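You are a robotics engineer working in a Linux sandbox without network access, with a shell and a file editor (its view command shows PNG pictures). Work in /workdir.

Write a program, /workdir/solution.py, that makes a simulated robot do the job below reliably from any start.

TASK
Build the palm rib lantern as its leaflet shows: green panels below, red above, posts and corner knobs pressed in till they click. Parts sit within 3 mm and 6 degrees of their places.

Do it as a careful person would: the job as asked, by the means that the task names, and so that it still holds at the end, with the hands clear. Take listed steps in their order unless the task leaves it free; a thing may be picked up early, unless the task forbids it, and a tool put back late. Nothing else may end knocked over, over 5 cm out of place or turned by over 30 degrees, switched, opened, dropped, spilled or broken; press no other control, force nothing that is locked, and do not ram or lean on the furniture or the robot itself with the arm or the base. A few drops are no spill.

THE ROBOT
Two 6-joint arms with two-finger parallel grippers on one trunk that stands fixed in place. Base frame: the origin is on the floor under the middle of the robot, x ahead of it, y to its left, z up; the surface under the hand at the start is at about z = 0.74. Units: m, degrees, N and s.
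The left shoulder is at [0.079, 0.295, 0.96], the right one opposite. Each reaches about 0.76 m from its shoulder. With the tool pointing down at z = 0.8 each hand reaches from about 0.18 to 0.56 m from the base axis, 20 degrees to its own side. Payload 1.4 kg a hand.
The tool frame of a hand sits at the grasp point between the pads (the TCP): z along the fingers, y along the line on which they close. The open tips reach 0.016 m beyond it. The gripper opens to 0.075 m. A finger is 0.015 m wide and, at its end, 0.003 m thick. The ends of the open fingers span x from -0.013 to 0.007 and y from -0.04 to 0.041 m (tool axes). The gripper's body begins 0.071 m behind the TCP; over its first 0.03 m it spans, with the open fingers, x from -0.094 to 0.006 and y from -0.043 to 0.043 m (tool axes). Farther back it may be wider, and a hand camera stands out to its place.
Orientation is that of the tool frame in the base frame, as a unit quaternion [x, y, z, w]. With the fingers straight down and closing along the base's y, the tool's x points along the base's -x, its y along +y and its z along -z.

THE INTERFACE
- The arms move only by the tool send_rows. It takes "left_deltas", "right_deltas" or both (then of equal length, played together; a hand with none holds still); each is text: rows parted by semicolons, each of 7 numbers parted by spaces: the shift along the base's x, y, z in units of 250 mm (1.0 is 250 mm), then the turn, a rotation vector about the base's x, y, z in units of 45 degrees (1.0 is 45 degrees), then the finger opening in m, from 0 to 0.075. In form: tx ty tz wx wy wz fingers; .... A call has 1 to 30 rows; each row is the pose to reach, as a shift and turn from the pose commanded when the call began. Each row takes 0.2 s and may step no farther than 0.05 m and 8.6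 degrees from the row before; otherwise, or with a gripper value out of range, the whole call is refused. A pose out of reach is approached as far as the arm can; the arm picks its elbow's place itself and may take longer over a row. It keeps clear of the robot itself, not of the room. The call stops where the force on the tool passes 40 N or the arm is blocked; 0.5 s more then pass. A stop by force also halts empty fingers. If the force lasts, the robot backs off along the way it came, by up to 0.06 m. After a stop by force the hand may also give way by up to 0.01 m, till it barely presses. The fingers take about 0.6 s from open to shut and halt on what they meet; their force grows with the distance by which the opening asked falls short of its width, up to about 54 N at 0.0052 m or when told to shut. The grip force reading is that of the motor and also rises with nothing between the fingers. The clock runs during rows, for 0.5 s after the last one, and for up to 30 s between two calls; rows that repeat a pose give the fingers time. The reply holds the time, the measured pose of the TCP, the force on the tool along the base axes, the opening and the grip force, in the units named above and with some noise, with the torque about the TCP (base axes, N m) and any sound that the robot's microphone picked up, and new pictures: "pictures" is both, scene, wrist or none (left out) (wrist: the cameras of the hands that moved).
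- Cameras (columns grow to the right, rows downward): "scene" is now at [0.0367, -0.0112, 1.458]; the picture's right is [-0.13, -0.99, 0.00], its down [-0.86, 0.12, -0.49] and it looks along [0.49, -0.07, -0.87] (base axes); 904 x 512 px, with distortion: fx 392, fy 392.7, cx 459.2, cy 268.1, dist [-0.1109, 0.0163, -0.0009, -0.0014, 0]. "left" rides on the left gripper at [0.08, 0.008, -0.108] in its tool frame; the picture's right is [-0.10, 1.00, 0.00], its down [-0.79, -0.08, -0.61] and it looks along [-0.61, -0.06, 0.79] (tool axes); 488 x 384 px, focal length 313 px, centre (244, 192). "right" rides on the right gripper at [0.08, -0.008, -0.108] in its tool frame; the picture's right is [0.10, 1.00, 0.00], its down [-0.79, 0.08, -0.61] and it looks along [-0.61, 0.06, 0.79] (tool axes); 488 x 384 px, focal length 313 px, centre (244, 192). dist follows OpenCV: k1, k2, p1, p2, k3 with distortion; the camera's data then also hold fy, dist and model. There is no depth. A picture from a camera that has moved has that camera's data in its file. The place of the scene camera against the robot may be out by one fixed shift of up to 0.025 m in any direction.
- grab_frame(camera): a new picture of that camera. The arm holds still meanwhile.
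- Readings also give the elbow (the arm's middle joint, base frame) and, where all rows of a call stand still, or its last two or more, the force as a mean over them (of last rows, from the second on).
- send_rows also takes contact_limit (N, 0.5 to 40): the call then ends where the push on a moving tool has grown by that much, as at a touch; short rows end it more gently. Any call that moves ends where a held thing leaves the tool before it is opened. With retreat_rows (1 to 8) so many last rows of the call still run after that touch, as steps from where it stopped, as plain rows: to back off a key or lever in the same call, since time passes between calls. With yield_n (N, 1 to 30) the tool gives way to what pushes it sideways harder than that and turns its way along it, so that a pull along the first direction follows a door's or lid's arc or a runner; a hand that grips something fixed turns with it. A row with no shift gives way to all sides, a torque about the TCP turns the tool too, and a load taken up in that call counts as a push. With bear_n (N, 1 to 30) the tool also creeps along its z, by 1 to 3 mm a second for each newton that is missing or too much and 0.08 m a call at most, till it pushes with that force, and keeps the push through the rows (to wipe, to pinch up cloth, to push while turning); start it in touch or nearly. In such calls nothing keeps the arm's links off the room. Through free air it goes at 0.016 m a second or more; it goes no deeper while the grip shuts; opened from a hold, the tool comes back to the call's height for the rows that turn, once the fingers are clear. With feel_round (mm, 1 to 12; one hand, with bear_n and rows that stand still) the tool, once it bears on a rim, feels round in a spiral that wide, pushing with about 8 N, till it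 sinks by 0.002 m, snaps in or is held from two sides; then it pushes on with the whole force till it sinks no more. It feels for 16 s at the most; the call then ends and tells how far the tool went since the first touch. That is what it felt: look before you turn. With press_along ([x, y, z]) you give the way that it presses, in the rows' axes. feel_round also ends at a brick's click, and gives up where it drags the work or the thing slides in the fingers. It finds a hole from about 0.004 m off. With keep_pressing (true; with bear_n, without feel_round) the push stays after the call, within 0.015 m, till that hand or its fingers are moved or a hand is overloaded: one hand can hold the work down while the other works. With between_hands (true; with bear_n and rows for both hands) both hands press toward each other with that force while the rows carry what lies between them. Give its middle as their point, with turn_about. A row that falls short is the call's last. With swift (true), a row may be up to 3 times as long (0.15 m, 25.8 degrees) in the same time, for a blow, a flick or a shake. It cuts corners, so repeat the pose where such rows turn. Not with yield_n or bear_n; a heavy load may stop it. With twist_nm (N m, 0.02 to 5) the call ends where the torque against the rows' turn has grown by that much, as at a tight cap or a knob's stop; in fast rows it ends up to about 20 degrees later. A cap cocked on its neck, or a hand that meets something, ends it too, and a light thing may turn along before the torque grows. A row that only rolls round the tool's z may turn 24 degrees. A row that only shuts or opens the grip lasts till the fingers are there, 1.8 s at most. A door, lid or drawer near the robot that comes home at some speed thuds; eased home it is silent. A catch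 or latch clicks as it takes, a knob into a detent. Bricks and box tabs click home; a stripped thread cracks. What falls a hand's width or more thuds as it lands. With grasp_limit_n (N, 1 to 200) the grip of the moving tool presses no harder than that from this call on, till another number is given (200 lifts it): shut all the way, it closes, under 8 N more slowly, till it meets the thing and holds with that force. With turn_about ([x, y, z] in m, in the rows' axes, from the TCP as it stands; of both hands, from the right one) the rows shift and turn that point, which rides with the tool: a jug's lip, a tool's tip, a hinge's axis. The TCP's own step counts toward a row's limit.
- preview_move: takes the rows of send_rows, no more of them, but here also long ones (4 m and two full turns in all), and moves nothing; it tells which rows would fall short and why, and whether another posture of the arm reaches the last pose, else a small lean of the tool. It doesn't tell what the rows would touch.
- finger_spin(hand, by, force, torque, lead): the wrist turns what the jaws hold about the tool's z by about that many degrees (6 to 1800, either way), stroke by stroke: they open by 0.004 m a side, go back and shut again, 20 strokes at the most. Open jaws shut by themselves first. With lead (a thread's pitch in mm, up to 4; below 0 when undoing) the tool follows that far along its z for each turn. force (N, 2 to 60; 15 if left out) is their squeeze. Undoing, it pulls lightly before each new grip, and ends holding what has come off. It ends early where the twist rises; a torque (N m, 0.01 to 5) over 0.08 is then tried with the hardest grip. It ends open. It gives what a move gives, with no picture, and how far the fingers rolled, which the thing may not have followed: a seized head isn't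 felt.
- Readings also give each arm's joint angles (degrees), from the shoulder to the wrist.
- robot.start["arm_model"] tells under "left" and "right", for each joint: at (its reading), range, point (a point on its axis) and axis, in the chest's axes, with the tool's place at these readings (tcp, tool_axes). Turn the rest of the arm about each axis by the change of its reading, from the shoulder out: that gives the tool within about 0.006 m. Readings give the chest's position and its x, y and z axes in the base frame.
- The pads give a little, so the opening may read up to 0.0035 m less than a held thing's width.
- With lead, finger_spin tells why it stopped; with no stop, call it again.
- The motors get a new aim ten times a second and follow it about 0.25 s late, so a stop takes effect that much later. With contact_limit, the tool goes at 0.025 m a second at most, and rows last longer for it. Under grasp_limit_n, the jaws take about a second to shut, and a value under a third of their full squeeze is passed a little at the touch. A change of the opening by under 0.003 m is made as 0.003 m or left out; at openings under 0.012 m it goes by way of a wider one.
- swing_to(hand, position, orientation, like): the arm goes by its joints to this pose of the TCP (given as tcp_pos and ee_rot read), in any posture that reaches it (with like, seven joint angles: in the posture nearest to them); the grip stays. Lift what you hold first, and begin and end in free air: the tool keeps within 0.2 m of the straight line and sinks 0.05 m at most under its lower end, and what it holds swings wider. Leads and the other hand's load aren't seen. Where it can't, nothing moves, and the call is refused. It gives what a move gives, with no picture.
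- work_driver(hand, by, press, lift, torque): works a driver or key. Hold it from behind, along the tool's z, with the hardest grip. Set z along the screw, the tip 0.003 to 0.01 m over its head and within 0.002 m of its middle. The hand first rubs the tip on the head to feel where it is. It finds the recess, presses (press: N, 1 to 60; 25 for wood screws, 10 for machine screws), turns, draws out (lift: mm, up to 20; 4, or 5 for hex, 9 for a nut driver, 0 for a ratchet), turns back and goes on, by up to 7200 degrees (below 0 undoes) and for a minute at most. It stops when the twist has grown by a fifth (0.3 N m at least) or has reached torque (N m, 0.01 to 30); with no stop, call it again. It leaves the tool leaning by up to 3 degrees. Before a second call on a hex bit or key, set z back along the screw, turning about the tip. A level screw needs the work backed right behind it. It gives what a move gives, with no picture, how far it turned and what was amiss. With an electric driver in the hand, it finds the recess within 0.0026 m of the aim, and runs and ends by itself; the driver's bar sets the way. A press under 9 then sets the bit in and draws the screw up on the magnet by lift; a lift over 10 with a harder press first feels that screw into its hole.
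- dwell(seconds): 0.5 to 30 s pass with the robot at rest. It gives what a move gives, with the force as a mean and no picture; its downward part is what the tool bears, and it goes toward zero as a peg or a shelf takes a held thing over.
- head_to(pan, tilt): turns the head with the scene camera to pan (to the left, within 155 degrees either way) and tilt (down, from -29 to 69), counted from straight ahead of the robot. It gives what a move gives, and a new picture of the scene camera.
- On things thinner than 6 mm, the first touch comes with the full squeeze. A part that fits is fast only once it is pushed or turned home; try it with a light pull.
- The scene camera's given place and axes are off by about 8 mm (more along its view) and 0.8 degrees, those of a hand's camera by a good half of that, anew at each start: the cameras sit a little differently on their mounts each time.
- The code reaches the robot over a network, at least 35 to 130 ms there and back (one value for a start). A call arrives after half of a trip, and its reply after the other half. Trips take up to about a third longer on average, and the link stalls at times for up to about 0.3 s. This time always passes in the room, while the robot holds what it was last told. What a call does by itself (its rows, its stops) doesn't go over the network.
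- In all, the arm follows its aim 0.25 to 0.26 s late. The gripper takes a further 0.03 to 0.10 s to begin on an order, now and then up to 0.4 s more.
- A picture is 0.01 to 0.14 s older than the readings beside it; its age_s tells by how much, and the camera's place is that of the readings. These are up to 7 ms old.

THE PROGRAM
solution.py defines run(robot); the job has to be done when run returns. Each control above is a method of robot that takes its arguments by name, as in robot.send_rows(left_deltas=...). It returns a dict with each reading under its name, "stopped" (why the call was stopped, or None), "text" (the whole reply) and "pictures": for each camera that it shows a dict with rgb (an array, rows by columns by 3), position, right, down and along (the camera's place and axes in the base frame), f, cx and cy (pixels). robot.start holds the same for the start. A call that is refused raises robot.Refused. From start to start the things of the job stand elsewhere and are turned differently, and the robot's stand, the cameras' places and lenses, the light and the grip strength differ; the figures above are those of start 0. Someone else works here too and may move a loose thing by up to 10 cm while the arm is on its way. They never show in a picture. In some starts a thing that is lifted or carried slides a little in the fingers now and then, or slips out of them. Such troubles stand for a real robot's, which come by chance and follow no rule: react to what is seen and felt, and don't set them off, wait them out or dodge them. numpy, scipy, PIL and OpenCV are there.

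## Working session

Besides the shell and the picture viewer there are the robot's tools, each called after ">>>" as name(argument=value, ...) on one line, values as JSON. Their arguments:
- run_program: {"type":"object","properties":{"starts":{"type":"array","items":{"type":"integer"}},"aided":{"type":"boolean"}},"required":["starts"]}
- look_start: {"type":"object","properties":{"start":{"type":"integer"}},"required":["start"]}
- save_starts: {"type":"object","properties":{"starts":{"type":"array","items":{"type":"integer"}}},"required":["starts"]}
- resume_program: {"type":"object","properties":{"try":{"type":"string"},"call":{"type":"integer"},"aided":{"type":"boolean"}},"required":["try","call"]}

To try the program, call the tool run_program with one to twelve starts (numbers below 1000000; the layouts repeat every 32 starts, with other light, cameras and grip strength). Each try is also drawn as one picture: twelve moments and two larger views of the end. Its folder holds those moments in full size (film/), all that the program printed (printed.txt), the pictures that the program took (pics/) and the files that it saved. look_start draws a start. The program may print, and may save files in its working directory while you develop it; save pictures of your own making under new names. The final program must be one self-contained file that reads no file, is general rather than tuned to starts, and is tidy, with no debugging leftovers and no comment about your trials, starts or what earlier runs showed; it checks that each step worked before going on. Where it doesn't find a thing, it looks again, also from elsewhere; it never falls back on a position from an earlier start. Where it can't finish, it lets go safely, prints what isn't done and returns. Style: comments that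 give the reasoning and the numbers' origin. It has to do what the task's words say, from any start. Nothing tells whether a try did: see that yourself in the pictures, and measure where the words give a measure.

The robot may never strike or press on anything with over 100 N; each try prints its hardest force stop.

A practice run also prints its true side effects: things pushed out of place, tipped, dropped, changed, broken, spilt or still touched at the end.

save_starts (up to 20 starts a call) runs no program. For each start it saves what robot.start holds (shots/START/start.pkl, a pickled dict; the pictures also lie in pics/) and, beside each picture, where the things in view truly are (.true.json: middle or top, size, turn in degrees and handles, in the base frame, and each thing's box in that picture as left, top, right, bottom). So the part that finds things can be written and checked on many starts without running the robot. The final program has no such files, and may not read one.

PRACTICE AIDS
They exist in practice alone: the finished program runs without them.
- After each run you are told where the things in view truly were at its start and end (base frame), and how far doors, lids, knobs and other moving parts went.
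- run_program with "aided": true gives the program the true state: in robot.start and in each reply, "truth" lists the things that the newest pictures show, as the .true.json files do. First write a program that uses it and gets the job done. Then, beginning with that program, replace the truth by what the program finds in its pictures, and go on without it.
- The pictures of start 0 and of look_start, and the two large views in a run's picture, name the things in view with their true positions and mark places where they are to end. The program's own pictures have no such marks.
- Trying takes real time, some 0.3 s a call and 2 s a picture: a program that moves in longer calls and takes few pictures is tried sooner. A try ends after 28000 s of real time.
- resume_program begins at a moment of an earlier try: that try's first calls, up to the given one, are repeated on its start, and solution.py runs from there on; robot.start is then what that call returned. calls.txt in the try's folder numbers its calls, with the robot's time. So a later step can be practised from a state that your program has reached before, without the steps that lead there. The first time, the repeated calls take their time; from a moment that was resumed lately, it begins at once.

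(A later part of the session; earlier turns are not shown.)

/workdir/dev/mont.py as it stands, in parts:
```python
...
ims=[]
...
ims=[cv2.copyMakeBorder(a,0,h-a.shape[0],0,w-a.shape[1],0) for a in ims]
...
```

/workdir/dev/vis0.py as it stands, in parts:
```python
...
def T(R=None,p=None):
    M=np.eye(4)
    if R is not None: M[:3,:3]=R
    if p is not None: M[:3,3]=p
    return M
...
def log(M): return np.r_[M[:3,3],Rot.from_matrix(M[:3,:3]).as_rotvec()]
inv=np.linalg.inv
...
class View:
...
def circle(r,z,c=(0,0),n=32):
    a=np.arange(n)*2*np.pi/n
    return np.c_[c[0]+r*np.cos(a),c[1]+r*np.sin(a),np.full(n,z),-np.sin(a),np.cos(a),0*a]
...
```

```bash
cd /workdir; cat dev/vis0.py; cat dev/mont.py; cat /tmp/c4.py; cat /tmp/tab.py
```

```text
import numpy as np, cv2, pickle
from scipy.spatial.transform import Rotation as Rot
from scipy.optimize import least_squares
from scipy.ndimage import map_coordinates
from kin import *
np.set_printoptions(precision=3, suppress=True, linewidth=200)
def T(R=None,p=None):
    M=np.eye(4)
    if R is not None: M[:3,:3]=R
    if p is not None: M[:3,3]=p
    return M
def exp(x): return T(Rot.from_rotvec(x[3:6]).as_matrix(),x[:3])
def log(M): return np.r_[M[:3,3],Rot.from_matrix(M[:3,:3]).as_rotvec()]
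inv=np.linalg.inv
def ap(M,P): return P@M[:3,:3].T+M[:3,3]
class View:
    def __init__(s,pic):
        s.rgb=pic['rgb']; s.img=s.rgb.astype(np.float32); s.f=pic['f']; s.fy=pic.get('fy',s.f); s.c=np.array([pic['cx'],pic['cy']]); s.dist=pic.get('dist')
        s.T=T(np.array([pic['right'],pic['down'],pic['along']]).T,pic['position'])
        u,_,v=np.linalg.svd(s.T[:3,:3]); s.T[:3,:3]=u@v
    def proj(s,Pc):
        x=Pc[:,:2]/Pc[:,2:]
        if s.dist is not None:
            k1,k2,p1,p2,k3=s.dist; r=(x*x).sum(1); a,b=x.T
            x=x*(1+k1*r+k2*r*r+k3*r**3)[:,None]+np.c_[2*p1*a*b+p2*(r+2*a*a),p1*(r+2*b*b)+2*p2*a*b]
        return x*[s.f,s.fy]+s.c-0.5
    def sample(s,uv):
        sh=uv.shape[:-1]; m=uv.reshape(-1,1,2).astype(np.float32)
        return np.stack([map_coordinates(s.img[...,k],[m[:,0,1],m[:,0,0]],order=1,mode='nearest') for k in range(3)],-1).reshape(*sh,3)
def seg(a,b,step=0.004,end=0.1):
    a,b=np.array(a,float),np.array(b,float); L=np.linalg.norm(b-a); n=max(2,int(L/step)); m=min(0.002/L,0.3)
    t=np.linspace(m,1-m,n)[:,None]
    return np.c_[a+(b-a)*t,np.tile((b-a)/L,(n,1))]
def square(h,z,c=(0,0),step=0.004):
    P=[(c[0]+h*x,c[1]+h*y,z) for x,y in ((1,1),(-1,1),(-1,-1),(1,-1))]
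    return np.vstack([seg(P[i],P[(i+1)%4],step) for i in range(4)])
def circle(r,z,c=(0,0),n=32):
    a=np.arange(n)*2*np.pi/n
    return np.c_[c[0]+r*np.cos(a),c[1]+r*np.sin(a),np.full(n,z),-np.sin(a),np.cos(a),0*a]
def search(v,uv,n,L):
    s=np.arange(-L-1,L+1.01,0.5); t=n[:,::-1]*[1,-1]
    pr=sum(v.sample(uv[:,None]+n[:,None]*s[None,:,None]+k*t[:,None]) for k in (-1,0,1))/3
    g=np.linalg.norm(pr[:,2:]-pr[:,:-2],axis=2); s=s[1:-1]
    pk=(g[:,1:-1]>=g[:,:-2])&(g[:,1:-1]>g[:,2:])
    sc=np.where(pk,g[:,1:-1]*np.exp(-0.5*(s[1:-1]/L)**2),0); i=sc.argmax(1)+1; r=np.arange(len(uv))
    a,b,c=g[r,i-1],g[r,i],g[r,i+1]
    return s[i]+0.25*(a-c)/np.minimum(a-2*b+c,-1e-6), np.where(sc.max(1)>0,b,0)
def gripmask(v):
    a=cv2.GaussianBlur(v.img,(0,0),1); mx=a.max(2); mn=a.min(2)
    return None
def draw(v,sets,s=2):
    im=cv2.resize(v.rgb[...,::-1],None,fx=s,fy=s,interpolation=cv2.INTER_CUBIC)
    for uv,col in sets:
        for p in uv:
            if abs(p).max()<5000: cv2.circle(im,tuple((((p+0.5)*s-0.5)*16).astype(int)),12,col,-1,cv2.LINE_AA,4)
    return im
def normals(v,M,E):
    P=ap(M,E[:,:3]); uv=v.proj(P); d=v.proj(P+1e-4*E[:,3:6]@M[:3,:3].T)-uv; d/=np.linalg.norm(d,axis=1)[:,None]
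    return uv,d[:,::-1]*[1,-1]
def inside(v,uv,m=3): return (uv[:,0]>m)&(uv[:,1]>m)&(uv[:,0]<v.rgb.shape[1]-1-m)&(uv[:,1]<v.rgb.shape[0]-1-m)
def coarse(v,M,E,rad=30,angs=(-6,-4,-2,0,2,4,6)):
    g=cv2.GaussianBlur(np.log(v.img+10),(0,0),1.5)
    gx=cv2.Sobel(g,cv2.CV_32F,1,0); gy=cv2.Sobel(g,cv2.CV_32F,0,1)
    best=(-1,)
    sh=np.mgrid[-rad:rad+1:2,-rad:rad+1:2].reshape(2,-1).T
    c=ap(M,E[:,:3]).mean(0)
    for a in angs:
      for sc in (0.97,1,1.03):
        M2=T(p=c*sc)@T(rot(c,a))@T(p=-c)@M
        uv,n=normals(v,M2,E); q=np.round(uv[None]+sh[:,None]).astype(int)
        ok=(q[...,0]>=0)&(q[...,0]<v.rgb.shape[1])&(q[...,1]>=0)&(q[...,1]<v.rgb.shape[0]); q*=ok[...,None]
        r=np.linalg.norm(gx[q[...,1],q[...,0]]*n[None,:,0,None]+gy[q[...,1],q[...,0]]*n[None,:,1,None],axis=2)
        s=(np.minimum(r,0.8)*ok).sum(1); i=s.argmax()
        if s[i]>best[0]: best=(s[i],M2,sh[i])
    _,M2,d=best; u=v.proj(c[None])[0]+d; a=c/np.linalg.norm(c); b=np.r_[(u+0.5-v.c)/v.f,1]; b/=np.linalg.norm(b)
    return T(Rot.from_rotvec(np.cross(a,b)).as_matrix())@M2
def fit(v,M,E,Ls=(6,4,3,2,2),pri=(0.01,0.05)):
    M0=M.copy()
    for L in Ls:
        uv,n=normals(v,M,E); ok=inside(v,uv); e=E[ok]; uv=uv[ok]; n=n[ok]
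        s,g=search(v,uv,n,L); k=g>8; e,uv,n,s,g=e[k],uv[k],n[k],s[k],g[k]; tg=uv+n*s[:,None]
        f=lambda x: np.r_[((v.proj(ap(M@exp(x),e[:,:3]))-tg)*n).sum(1), 0.3*log(inv(M0)@M@exp(x))/np.repeat(pri,3)]
        r=least_squares(f,np.zeros(6),loss='cauchy',f_scale=max(0.4,L/5),x_scale=[1e-3]*3+[1e-2]*3)
        M=M@exp(r.x)
    res=r.fun[:-6]
    return M,e,tg,n,res
import sys,cv2,numpy as np,glob,os
# usage: mont.py out cols scale files...
out,cols,sc=sys.argv[1],int(sys.argv[2]),float(sys.argv[3])
ims=[]
for f in sys.argv[4:]:
    a=cv2.imread(f)
    if 'scene' not in f and a.shape[0]==384: a=a[::-1,::-1].copy()
    a=cv2.resize(a,(int(488*sc),int(384*sc)) if a.shape[0]==384 else None,fx=sc,fy=sc,interpolation=cv2.INTER_CUBIC if sc>=1 else cv2.INTER_AREA)
    cv2.putText(a,os.path.basename(f)[:-4],(4,14),0,0.5,(0,255,255),1); ims.append(a)
h=max(a.shape[0] for a in ims); w=max(a.shape[1] for a in ims)
ims=[cv2.copyMakeBorder(a,0,h-a.shape[0],0,w-a.shape[1],0) for a in ims]
while len(ims)%cols: ims.append(ims[0]*0)
cv2.imwrite(out,np.vstack([np.hstack(ims[i:i+cols]) for i in range(0,len(ims),cols)]))
import sys; sys.path.insert(0,'/workdir/dev')
from vis0 import *
D=pickle.load(open('/tmp/c3.pkl','rb'))
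LOG=pickle.load(open('/workdir/runs/006_start18/log.pkl','rb'))
def chain(side,q):
    s=SG[side]; out=[]
    R=np.eye(3); p=np.array([0.06,0.3*s,0.96]); out.append((p,-s*Z))
    R=rot(Z,-s*q[0]); p=p+R@[0.02,0,0]; out.append((p,R@Y))
    R=R@rot(Y,q[1]); p=p+R@[0,0,L1]; out.append((p,R@Y))
    R=R@rot(Y,q[2]); p=p+R@[-0.06,0,0.245]; out.append((p,R@Y))
    R=R@rot(Y,q[3]); p=p+R@[0,0,L3]; out.append((p,-s*R@X))
    R=R@rot(X,-s*(q[4]-90)); out.append((p,-s*R@Z))
    R=R@rot(Z,-s*q[5])
    return out,p+R@[OFF,0,L4],R
def grav(side,q):
    J,p,R=chain(side,q)
    m=[(1,1.2,(J[1][0]+J[2][0])/2),(2,1.0,(J[2][0]+J[3][0])/2),(3,0.45,(J[3][0]+J[4][0])/2),(4,0.4,J[4][0]),(5,0.7,p+R@[-0.04,0,-0.09])]
    return np.array([sum(np.dot(np.cross(c-J[i][0],[0,0,-9.81*w]),J[i][1]) for k,w,c in m if k>=i) for i in range(6)])
for side in ('right','left'):
    S=[d for i,d in enumerate(D) if d[0]==side and i!=9]
    dat=[]
    for s,o,Tc,W,M in S:
        Tt=T(Rot.from_quat(o[s+'_ee_rot']).as_matrix(),o[s+'_tcp_pos']); q=ik(s,Tt[:3,3],Tt[:3,:3])
        i=[k for k,l in enumerate(LOG) if l[4]['t']==o['t']][0]; qp=np.delete(LOG[i-1][4][s+'_joint angles'],2)
        dat.append((q,inv(Tt)@Tc,W,M,grav(s,q),np.sign(q-qp),Tc))
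    def res(x,use):
        r=[]
        for q,C,W,M,g,sg,Tc in dat:
            dq=x[:6]+use[0]*x[18:24]*g+use[1]*x[24:30]*sg+use[2]*x[30:36]*np.tanh(g/0.1)+use[3]*x[36:42]*np.radians(q-[0,20,100,50,90,0])
            p,R=fk(side,q+dq); k=12 if W[2,3]>0.76 else 15
            Wt=T(p=[x[k]*1e-3,x[k+1]*1e-3,0])@W@T(rot(Z,x[k+2]))
            Tp=T(R,p)@C@exp(np.r_[x[6:9]*1e-3,np.radians(x[9:12])])
            e=log(inv(Wt)@Tp@M); r.append(np.r_[e[:3]*1e3,np.degrees(e[3:])*2])
        return np.array(r)
    pr=np.r_[[3]*6,[4]*3,[.5]*3,[.3]*6,[1]*24]
    for use in ((0,0,0,0),(1,0,0,0),(1,1,0,0),(1,0,1,0),(1,0,0,1),(1,1,1,1)):
        r=least_squares(lambda x:np.r_[res(x,use).ravel(),0.3*x/pr],np.zeros(42),loss='soft_l1',f_scale=0.5)
        e=res(r.x,use); print(side,use,'rms',np.sqrt((e**2).mean(0))/[1,1,1,2,2,2]); print(r.x.reshape(7,6))
import json,glob,pickle
for s in range(32):
    th={}
    for f in glob.glob(f'shots/{s}/pics/*.true.json'):
        for t in json.load(open(f))['things']:
            th[(t['name'],tuple(t['centre']))]=t
    st=pickle.load(open(f'shots/{s}/start.pkl','rb'))
    print('==',s,st['chest position'],st['left_tcp_pos'],st['right_tcp_pos'],st['head pan, tilt'])
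    by={}
    for (n,c),t in sorted(th.items()):
        by.setdefault(n,[]).append((c[0],c[1],t['yaw']))
    for n,v in by.items(): print('   ',n,v)
```

View /workdir/start0/pics/000_scene.png

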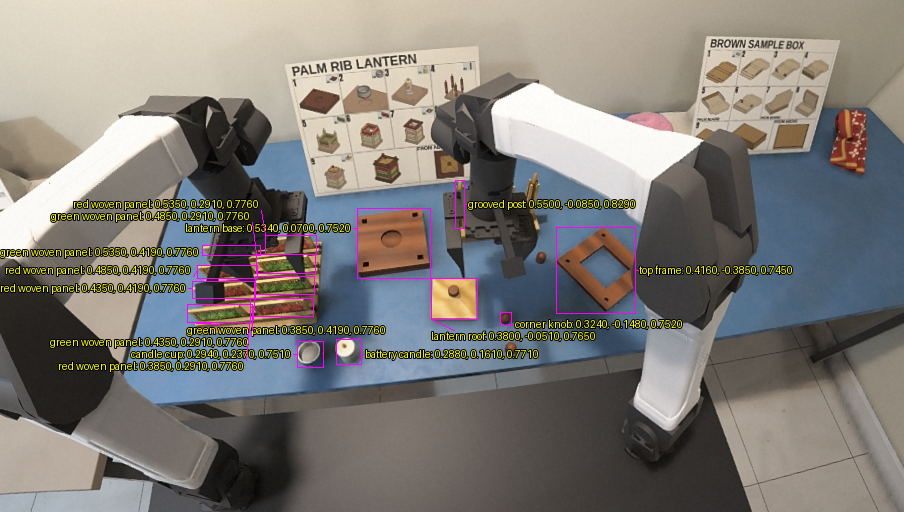

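```bash
cd /workdir; ls runs/005_start18/pics | head -80; ls runs/008_start0 runs/008_start0/pics; cat dev/e5.py; cat shots/0/pics/000_scene.true.json | head -60
```

```text
000_left.json
000_left.png
000_right.json
000_right.png
000_scene.json
000_scene.png
004_scene.json
004_scene.png
006_right.json
006_right.png
007_right.json
007_right.png
009_right.json
009_right.png
010_right.json
010_right.png
013_right.json
013_right.png
014_right.json
014_right.png
015_right.json
015_right.png
017_right.json
017_right.png
019_right.json
019_right.png
021_right.json
021_right.png
022_right.json
022_right.png
024_right.json
024_right.png
026_right.json
026_right.png
027_right.json
027_right.png
028_right.json
028_right.png
030_right.json
030_right.png
035_left.json
035_left.png
036_left.json
036_left.png
038_left.json
038_left.png
039_left.json
039_left.png
040_left.json
040_left.png
042_left.json
042_left.png
runs/008_start0:
calls.txt
film
film.png
log.pkl
pics
printed.txt
solution.py

runs/008_start0/pics:
000_left.json
000_left.png
000_right.json
000_right.png
000_scene.json
000_scene.png
004_scene.json
004_scene.png
def run(robot):
    import os
    L=Arm(robot,'left'); R=Arm(robot,'right')
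    parkL=fk('left',[-60,-10,100,80,90,0]); parkR=fk('right',[-60,-10,100,80,90,0])
    L.joint(*parkL); R.joint(*parkR)
    o=robot.head_to(pan=0,tilt=62); LOG.append(('head',0,0,0,o))
    savelog()
    if os.path.exists('/workdir/dev/kin.py'): print('cwd',os.getcwd())
{"time_s": 0.0, "things": [{"name": "lantern base", "centre": [0.534, 0.07, 0.752], "size": [0.15, 0.15, 0.024], "yaw": 92.0, "tilt": 0, "foot_top_z": [0.74, 0.764], "box": [357, 208, 430, 278]}, {"name": "candle cup", "centre": [0.294, 0.237, 0.751], "size": [0.045, 0.045, 0.022], "yaw": 137.0, "tilt": 0, "foot_top_z": [0.74, 0.762], "box": [297, 341, 323, 367]}, {"name": "battery candle", "centre": [0.288, 0.161, 0.771], "size": [0.036, 0.036, 0.062], "yaw": -117.0, "tilt": 0, "foot_top_z": [0.74, 0.802], "box": [336, 339, 361, 364]}, {"name": "green woven panel", "centre": [0.385, 0.419, 0.776], "size": [0.106, 0.006, 0.06], "yaw": -90.0, "tilt": 0, "foot_top_z": [0.746, 0.806], "box": [187, 304, 252, 322]}, {"name": "green woven panel", "centre": [0.435, 0.291, 0.776], "size": [0.106, 0.006, 0.06], "yaw": -90.0, "tilt": 0, "foot_top_z": [0.746, 0.806], "box": [255, 276, 314, 294]}, {"name": "green woven panel", "centre": [0.535, 0.419, 0.776], "size": [0.106, 0.006, 0.06], "yaw": -90.0, "tilt": 0, "foot_top_z": [0.746, 0.806], "box": [202, 245, 260, 255]}, {"name": "green woven panel", "centre": [0.485, 0.291, 0.776], "size": [0.106, 0.006, 0.06], "yaw": -90.0, "tilt": 0, "foot_top_z": [0.746, 0.806], "box": [256, 254, 315, 273]}, {"name": "red woven panel", "centre": [0.435, 0.419, 0.776], "size": [0.106, 0.006, 0.06], "yaw": -90.0, "tilt": 0, "foot_top_z": [0.746, 0.806], "box": [192, 281, 254, 298]}, {"name": "red woven panel", "centre": [0.385, 0.291, 0.776], "size": [0.106, 0.006, 0.06], "yaw": -90.0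, "tilt": 0, "foot_top_z": [0.746, 0.806], "box": [250, 298, 313, 316]}, {"name": "red woven panel", "centre": [0.485, 0.419, 0.776], "size": [0.106, 0.006, 0.06], "yaw": -90.0, "tilt": 0, "foot_top_z": [0.746, 0.806], "box": [197, 265, 257, 278]}, {"name": "red woven panel", "centre": [0.535, 0.291, 0.776], "size": [0.106, 0.006, 0.06], "yaw": -90.0, "tilt": 0, "foot_top_z": [0.746, 0.806], "box": [265, 235, 316, 254]}, {"name": "top frame", "centre": [0.416, -0.385, 0.745], "size": [0.15, 0.15, 0.01], "yaw": -151.0, "tilt": 0, "foot_top_z": [0.74, 0.75], "box": [556, 227, 635, 313]}, {"name": "lantern roof", "centre": [0.38, -0.051, 0.765], "size": [0.09, 0.09, 0.05], "yaw": -97.0, "tilt": 0, "foot_top_z": [0.74, 0.79], "box": [431, 278, 477, 319]}, {"name": "grooved post", "centre": [0.55, -0.085, 0.829], "size": [0.018, 0.018, 0.16], "yaw": -90.0, "tilt": 0, "foot_top_z": [0.749, 0.909], "box": [455, 180, 464, 228]}, {"name": "corner knob", "centre": [0.324, -0.148, 0.752], "size": [0.021, 0.021, 0.025], "yaw": -127.0, "tilt": 0, "foot_top_z": [0.74, 0.765], "box": [500, 312, 511, 325]}, {"name": "grooved post", "centre": [0.55, -0.135, 0.829], "size": [0.018, 0.018, 0.16], "yaw": -90.0, "tilt": 0, "foot_top_z": [0.749, 0.909]}]}
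```

```bash
cd /workdir; python3 dev/mont.py /tmp/a.png 2 1 runs/008_start0/pics/*scene.png runs/008_start2/pics/*scene.png runs/008_start5/pics/*scene.png runs/009_start16/pics/*scene.png; ls runs/008_start0/pics/*scene.png
```

```text
runs/008_start0/pics/000_scene.png
runs/008_start0/pics/004_scene.png
```

```bash
cd /workdir; python3 dev/mont.py /tmp/a.png 2 1 runs/008_start0/pics/004_scene.png runs/008_start2/pics/004_scene.png runs/008_start5/pics/004_scene.png runs/009_start16/pics/004_scene.png; python3 dev/mont.py /tmp/b.png 4 0.9 runs/005_start18/pics/0{06,09,13,15,17,19,21,22,24,26,27,28,30}_right.png runs/005_start18/pics/0{35,38,40}_left.png
```

```text
[ WARN:0@0.020] global loadsave.cpp:275 findDecoder imread_('runs/008_start2/pics/004_scene.png'): can't open/read file: check file path/integrity
Traceback (most recent call last):
  File "/workdir/dev/mont.py", line 8, in <module>
    a=cv2.resize(a,(int(488*sc),int(384*sc)) if a.shape[0]==384 else None,fx=sc,fy=sc,interpolation=cv2.INTER_CUBIC if sc>=1 else cv2.INTER_AREA)
                                                ^^^^^^^
AttributeError: 'NoneType' object has no attribute 'shape'
```

View /tmp/a.png

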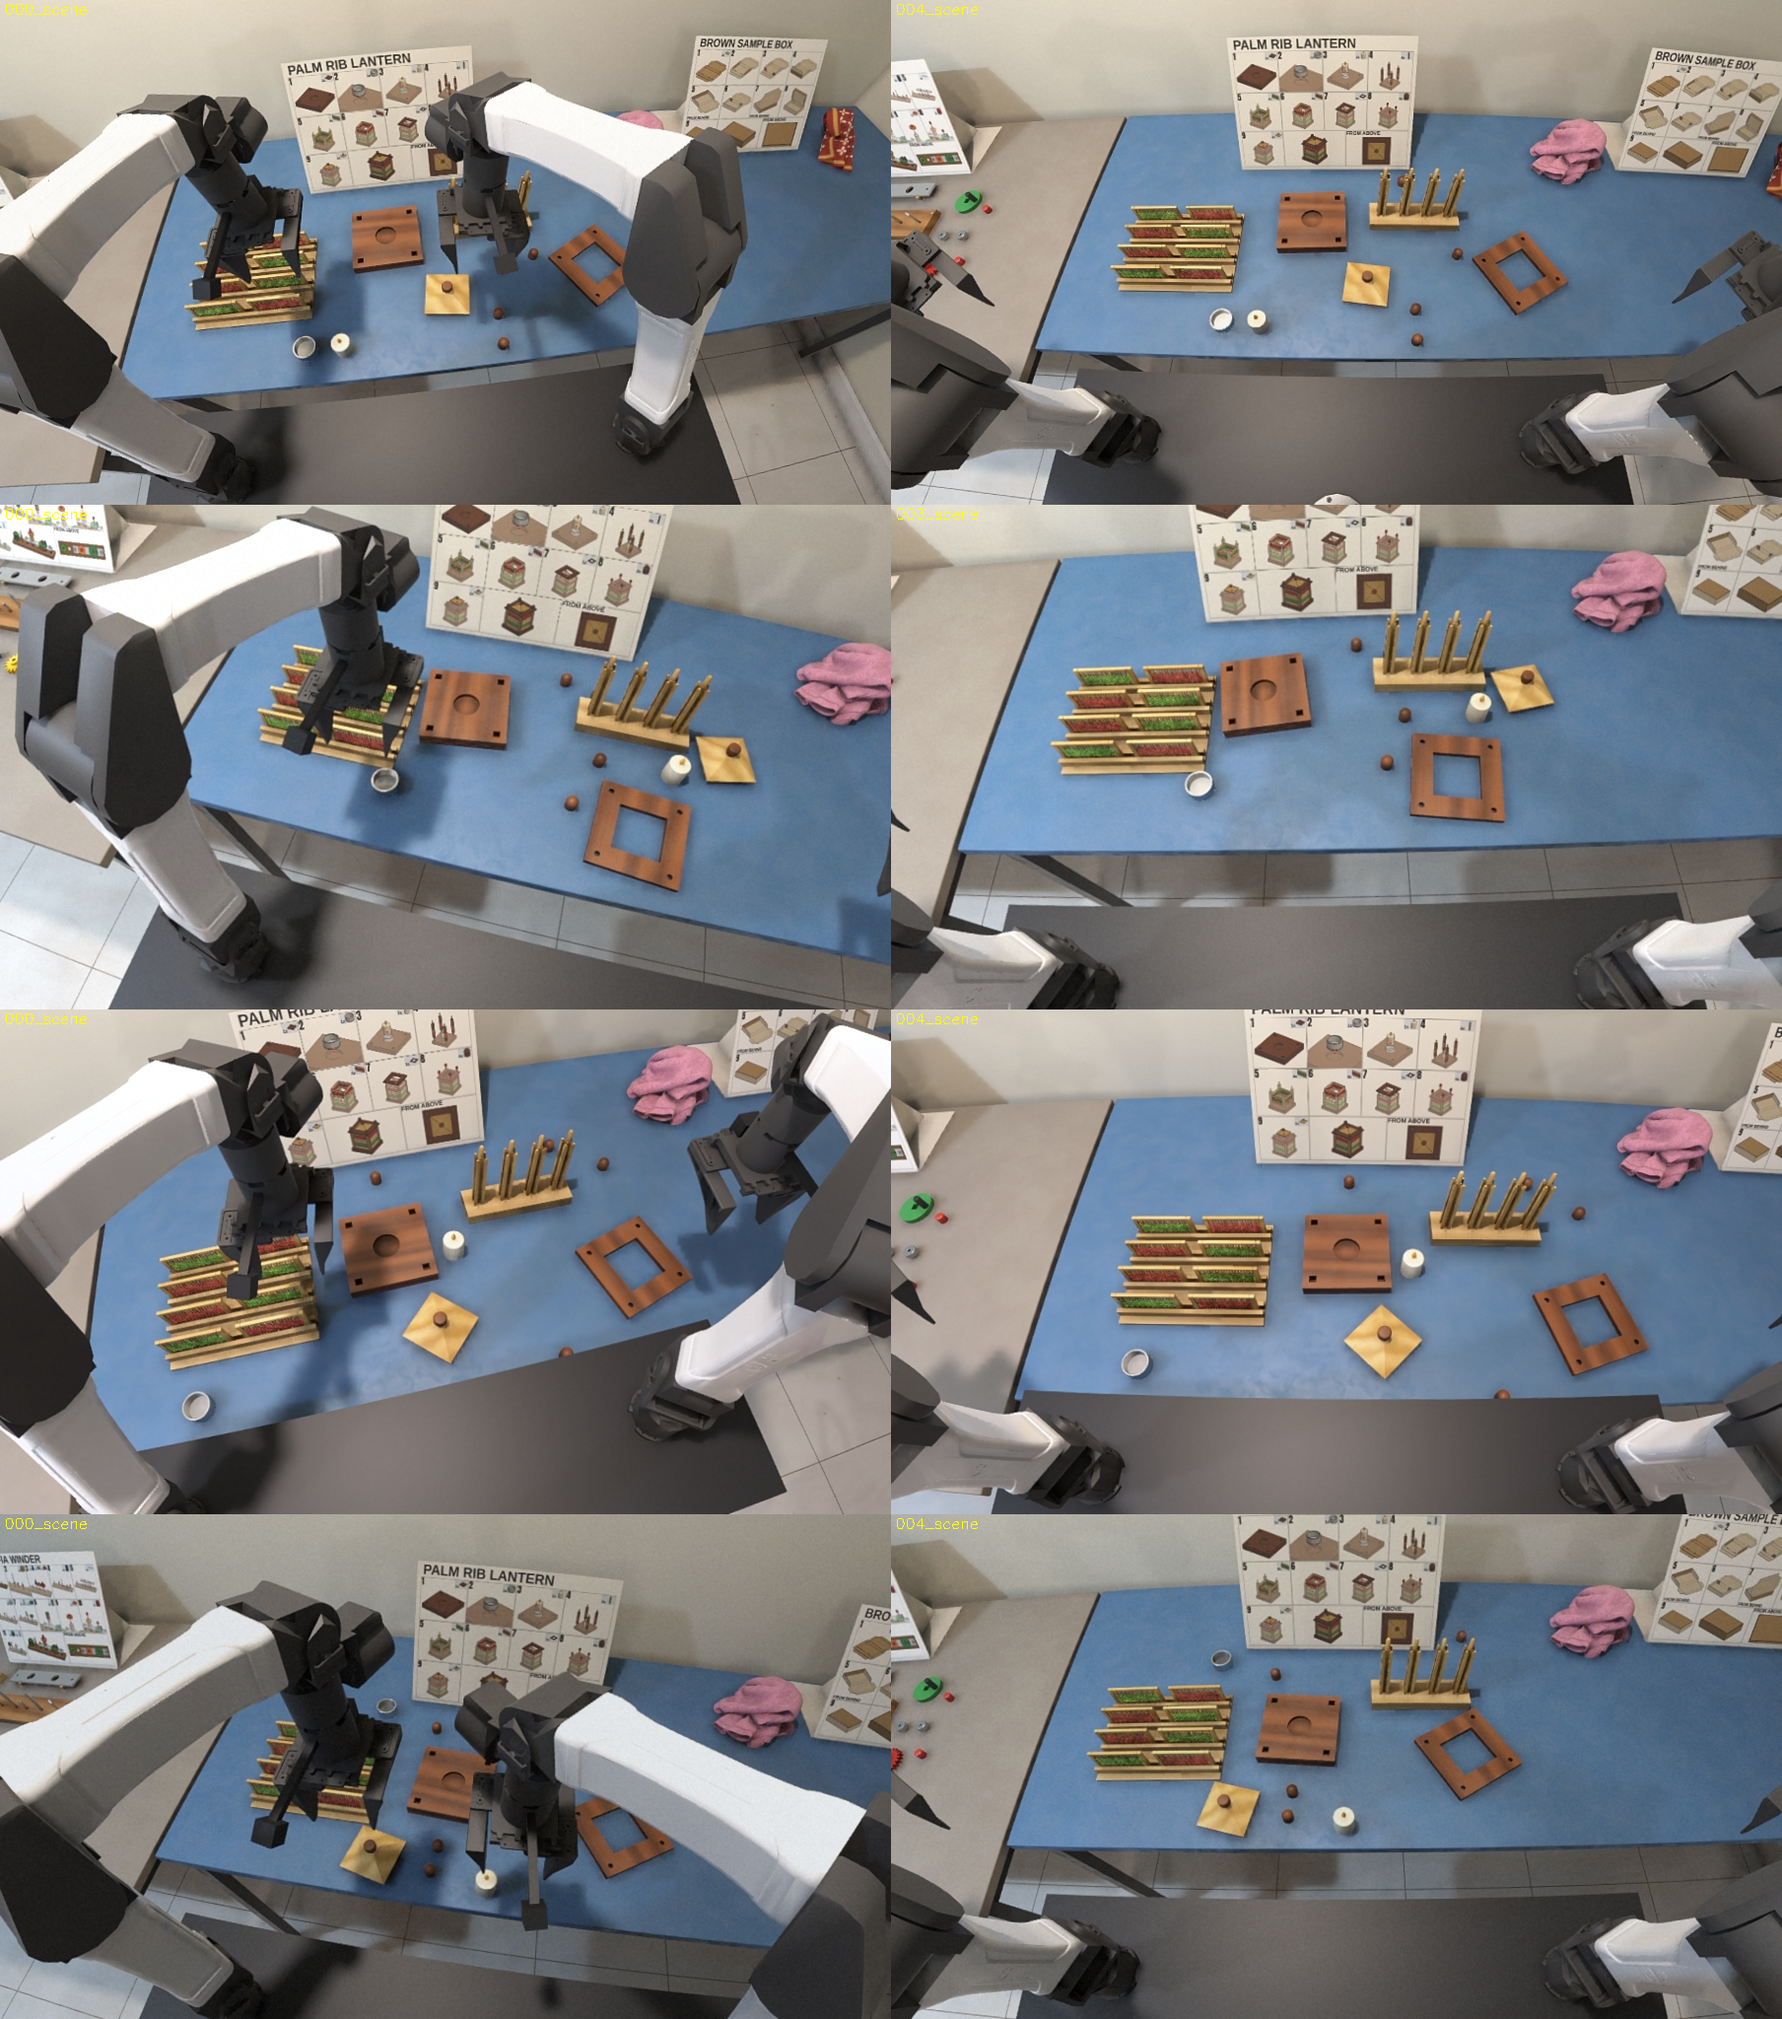

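View /tmp/b.png

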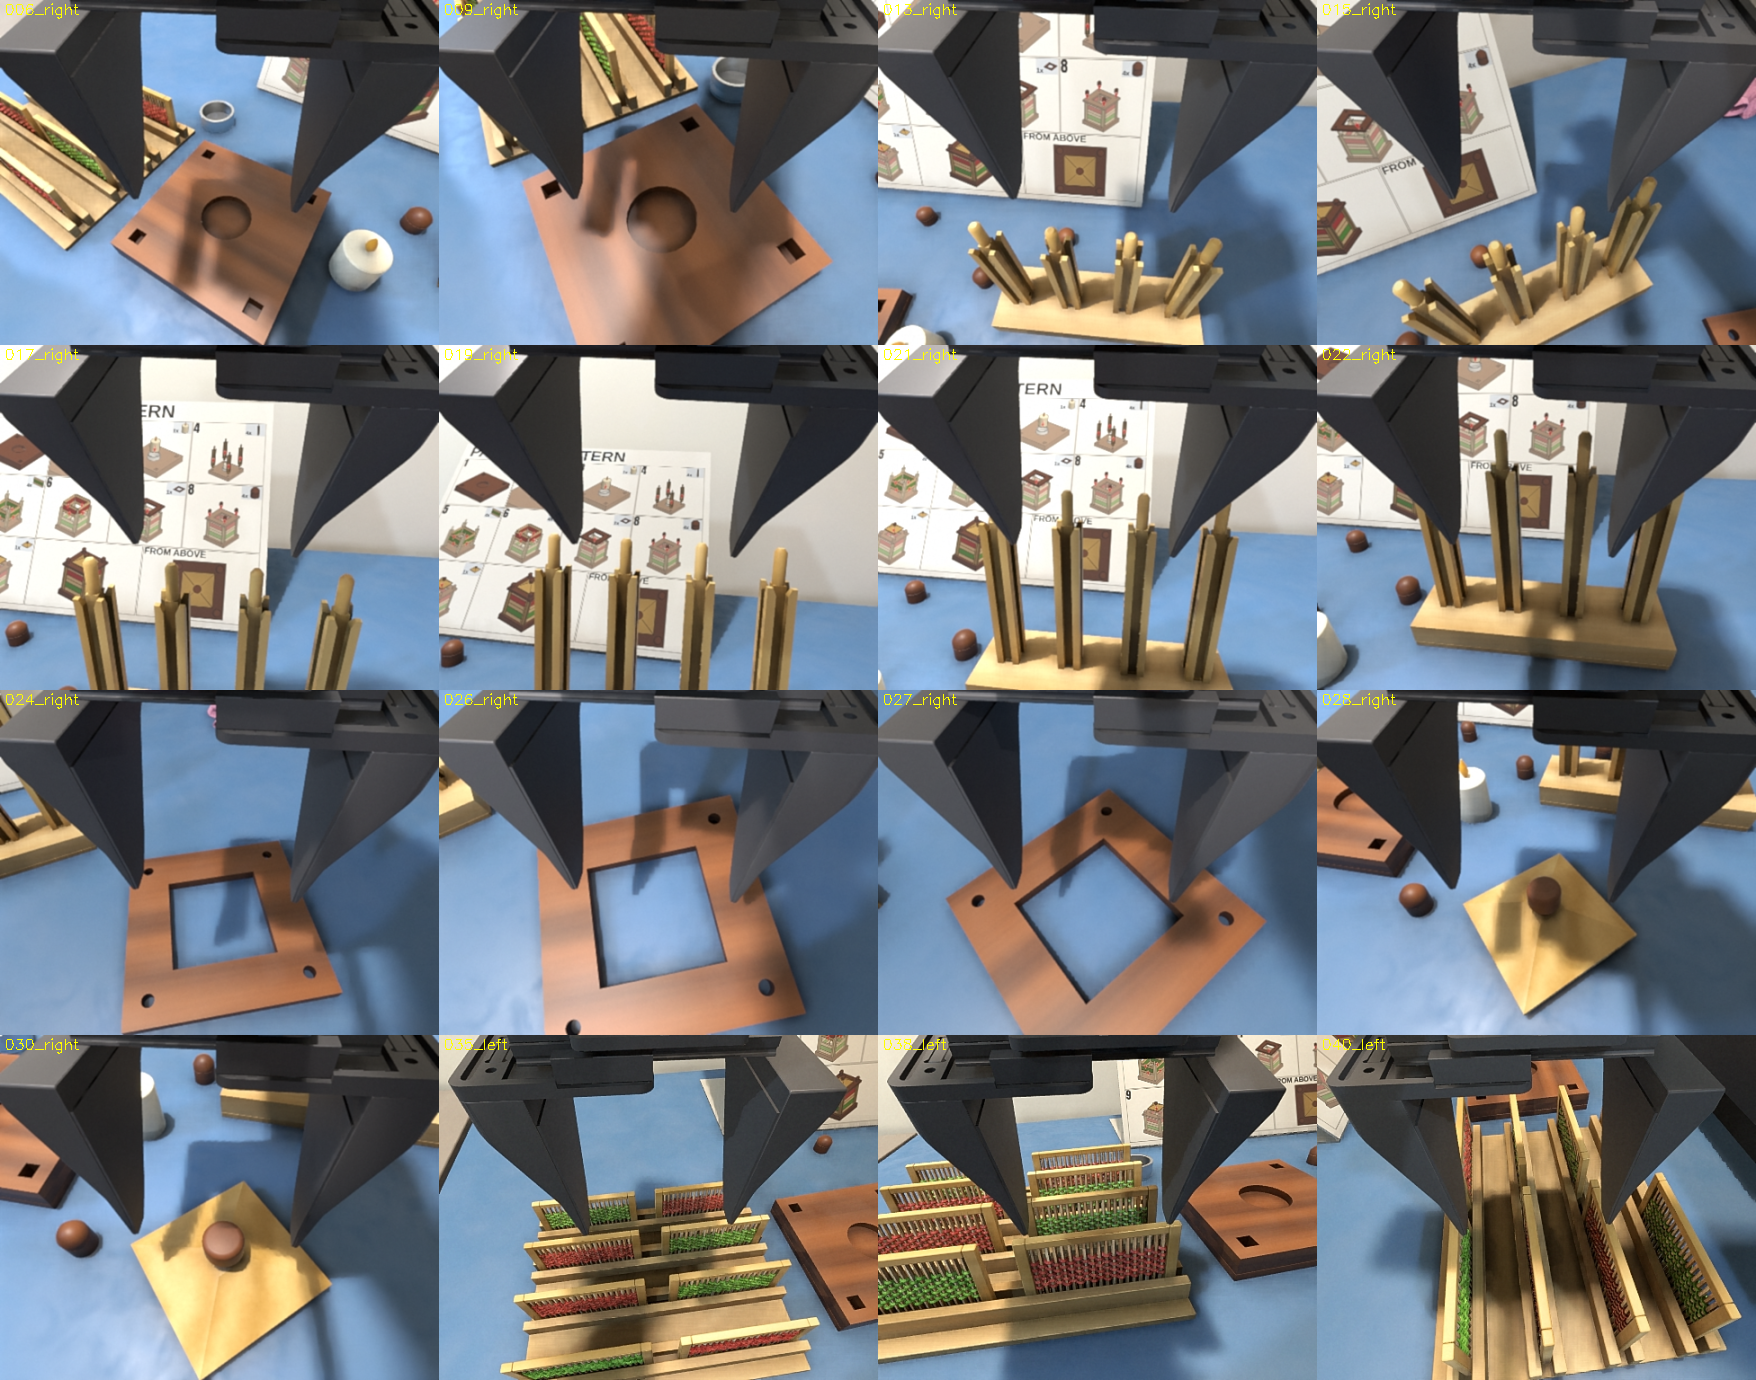

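```bash
cd /workdir; cat > /tmp/z.py <<'E'
import sys,cv2,numpy as np
# z.py out scale x0 y0 x1 y1 gamma files... (raw picture coordinates, with grid ticks)
out=sys.argv[1]; s=int(sys.argv[2]); x0,y0,x1,y1=map(int,sys.argv[3:7]); gm=float(sys.argv[7]); ims=[]
for f in sys.argv[8:]:
    a=cv2.imread(f)[y0:y1,x0:x1]; a=(255*(a/255.)**gm).astype(np.uint8)
    a=cv2.resize(a,None,fx=s,fy=s,interpolation=cv2.INTER_CUBIC)
    st=20 if s<6 else 10
    for x in range(-(-x0//st)*st,x1,st):
        X=int((x-x0+.5)*s); cv2.putText(a,str(x),(X-10,10),0,.35,(0,255,255),1)
        for y in range(-(-y0//st)*st,y1,st):
            Y=int((y-y0+.5)*s); cv2.circle(a,(X,Y),1,(0,255,255),-1); cv2.putText(a,str(y),(0,Y+3),0,.35,(0,255,255),1)
    ims.append(a)
cv2.imwrite(out,np.vstack(ims) if (x1-x0)>(y1-y0) else np.hstack(ims))
E
P=runs/006_start18/pics; python3 /tmp/z.py /tmp/a.png 3 0 140 488 384 0.6 $P/082_left.png $P/087_left.png; python3 dev/mont.py /tmp/b.png 2 1.5 $P/09{1,3,5,7}_right.png
```

```text
(no output)
```

View /tmp/a.png

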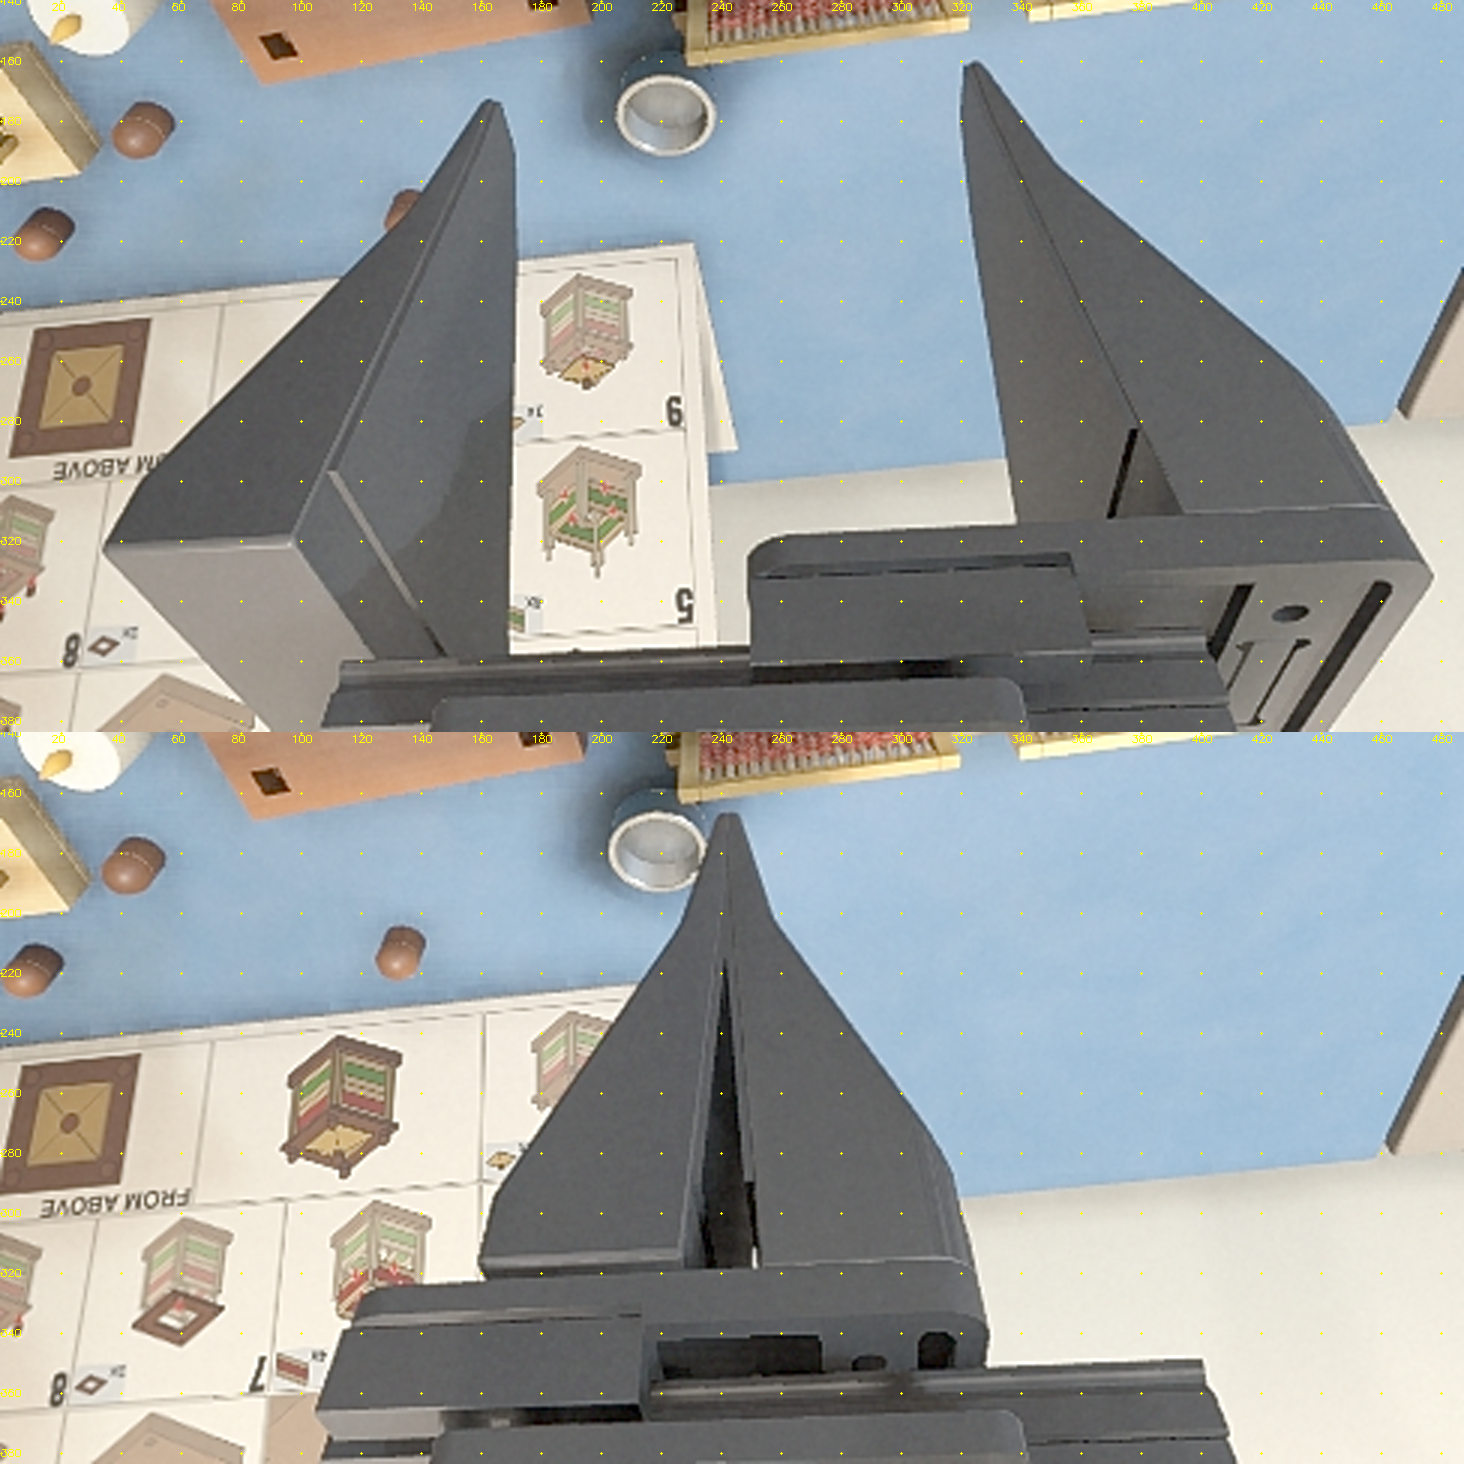

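View /tmp/b.png

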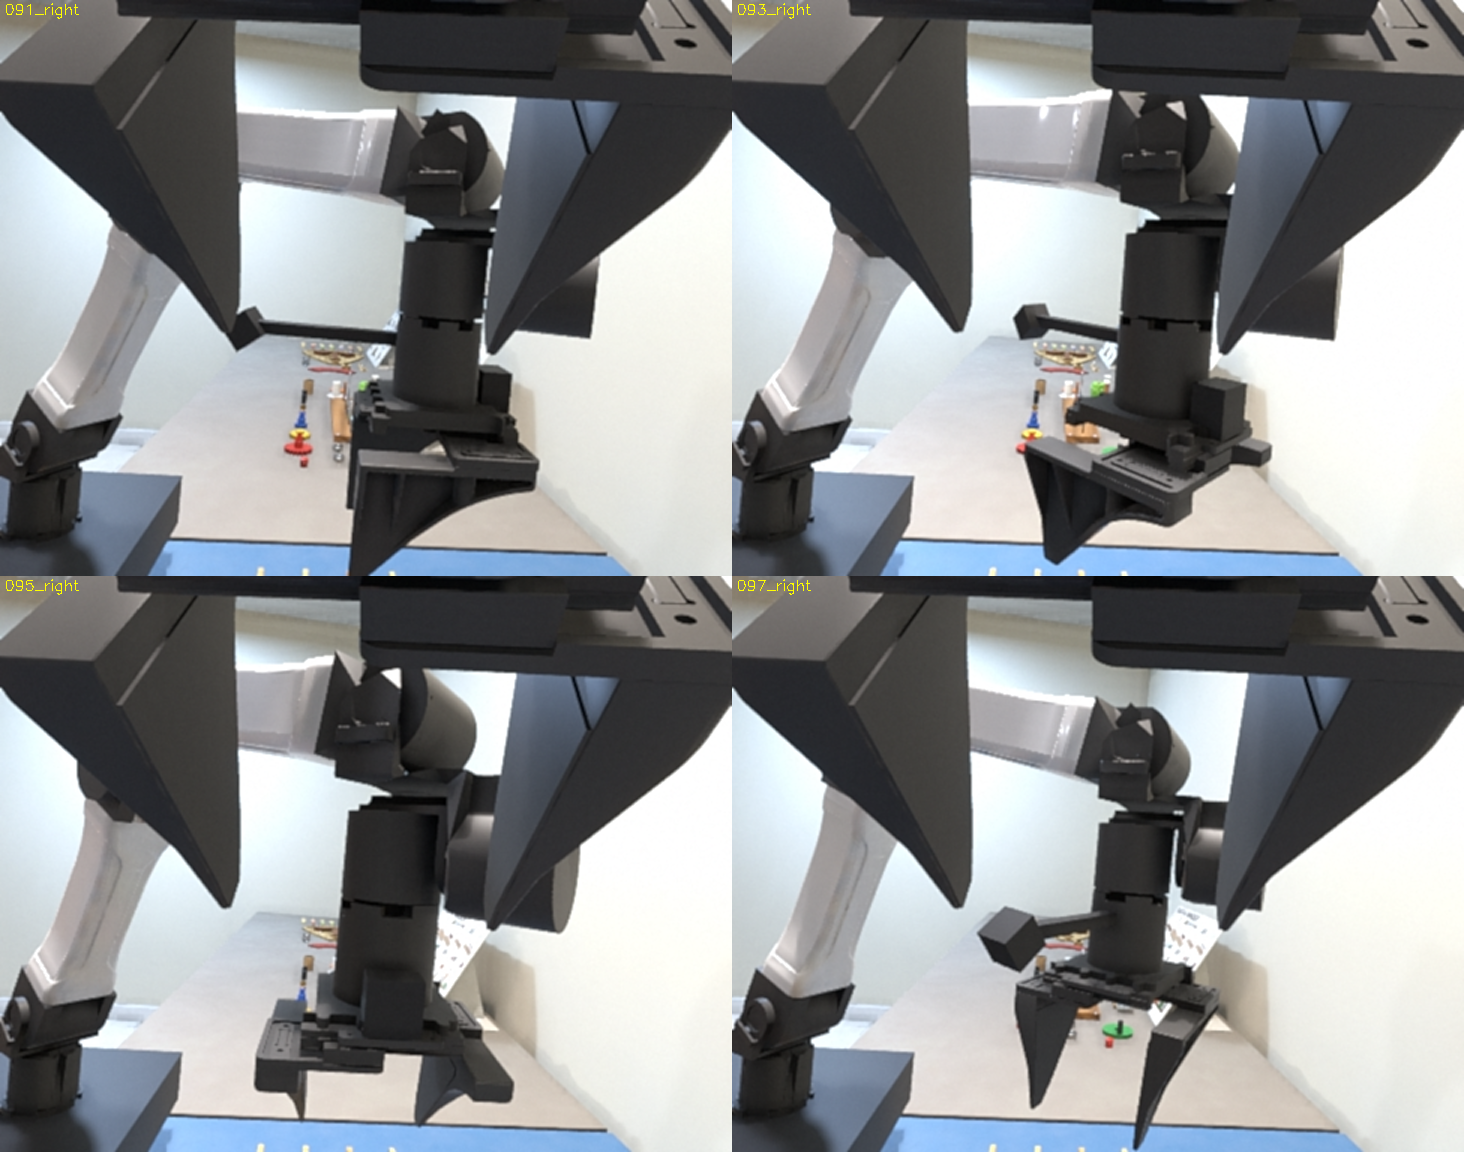

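```bash
cd /workdir; cat > /tmp/f1.py <<'E'
import sys; sys.path.insert(0,'/workdir/dev')
from vis0 import *
LOG=pickle.load(open('/workdir/runs/006_start18/log.pkl','rb'))
for i,l in enumerate(LOG):
    if l[0]=='left' and l[4].get('pictures') and i>60: print(i,l[3],l[4]['left_opening'],l[4]['t'])
st=pickle.load(open('/workdir/shots/18/start.pkl','rb'))
v=View(st['pictures']['left']); Tt=T(Rot.from_quat(st['left_ee_rot']).as_matrix(),st['left_tcp_pos']); C=inv(Tt)@v.T
print(C)
def ray(u): return C[:3,:3]@np.r_[(np.array(u)+.5-v.c)/v.f,1]
def tri(n,a,b,s):
    # point at closed opening
    o1=C[:3,3]-[0,s*0.0375,0]; o2=C[:3,3]
    t=np.linalg.lstsq(np.c_[ray(a),-ray(b)],o2-o1,rcond=None)[0]
    print(n,(o1+t[0]*ray(a))*1e3,(o2+t[1]*ray(b))*1e3)
tri('A tip',(164,173),(240,166.5),-1); tri('A kink',(139,205),(226,204),-1); tri('A out',(46,302),(165,294),-1); tri('A base',(35,323),(160,317),-1); tri('A ib',(97,321),(228,314),-1)
tri('B tip',(323,160),(243,166.5),1); tri('B kink',(351,195),(257,201),1); tri('B out',(432,264),(308,273),1); tri('B base',(462,309),(320,316),1); tri('B ib',(394,311),(252,316),1); tri('B pad',(379,282),(248,289),1)
tri('car',(249,324),(119,331),1); tri('car',(477,331),(329,340),1)
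def onplane(u,y):
    d=ray(u); t=(y-C[1,3])/d[1]; return (C[:3,3]+t*d)*1e3
for u in ((171,190),(171.5,240),(170.5,300),(170,357)): print(u,[onplane(u,-0.0375-k) for k in (0,0.002)])
for u in ((320,172),(325,220),(338,313)): print(u,[onplane(u,0.0375+k) for k in (0,0.002)])
# tips in the start pictures of all starts
E
python3 /tmp/f1.py
```

```text
61 0.05 0.05 158.9
62 0.025 0.0248 160.7
63 0.012 0.0119 162.5
64 0.0 0.0 164.3
65 0.075 0.0749 166.3
[[-0.096 -0.788 -0.609  0.08 ]
 [ 0.995 -0.076 -0.06   0.008]
 [ 0.001 -0.612  0.791 -0.109]
 [ 0.     0.     0.     1.   ]]
A tip [-3.103 -1.902 18.534] [-2.959 -1.903 18.627]
A kink [-2.286 -7.537 -6.106] [-4.06  -7.68  -7.596]
A out [ -0.397 -23.708 -52.92 ] [ -0.198 -23.711 -52.638]
A base [ -1.01  -23.989 -59.435] [ -1.098 -23.99  -59.58 ]
A ib [  0.398  -4.127 -60.694] [  0.408  -4.127 -60.677]
B tip [-1.415 -0.291 16.061] [-1.426 -0.291 16.053]
B kink [ -1.649   5.472 -10.66 ] [ -1.354   5.476 -10.417]
B out [ -1.382  20.122 -46.608] [ -1.663  20.128 -46.978]
B base [ -1.642  21.051 -61.575] [ -1.603  21.051 -61.506]
B ib [  0.677   2.55  -62.495] [  0.977   2.559 -61.987]
B pad [  1.088   1.576 -53.633] [  1.17    1.577 -53.517]
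car [ -3.34  -36.126 -61.798] [ -3.393 -36.126 -61.891]
car [ -3.094  22.352 -66.952] [ -3.302  22.358 -67.374]
(171, 190) [array([-11.781, -37.5  ,  15.861]), array([-15.805, -39.5  ,  21.345])]
(171.5, 240) [array([-27.623, -37.5  ,  -3.257]), array([-32.345, -39.5  ,   1.384])]
(170.5, 300) [array([-43.163, -37.5  , -25.85 ]), array([-48.569, -39.5  , -22.204])]
(170, 357) [array([-57.005, -37.5  , -44.827]), array([-63.022, -39.5  , -42.019])]
(320, 172) [array([-12.216,  37.5  ,  21.921]), array([-18.41 ,  39.5  ,  30.731])]
(325, 220) [array([-28.977,  37.5  ,   4.605]), array([-36.303,  39.5  ,  12.247])]
(338, 313) [array([-52.642,  37.5  , -30.91 ]), array([-61.566,  39.5  , -25.667])]
```

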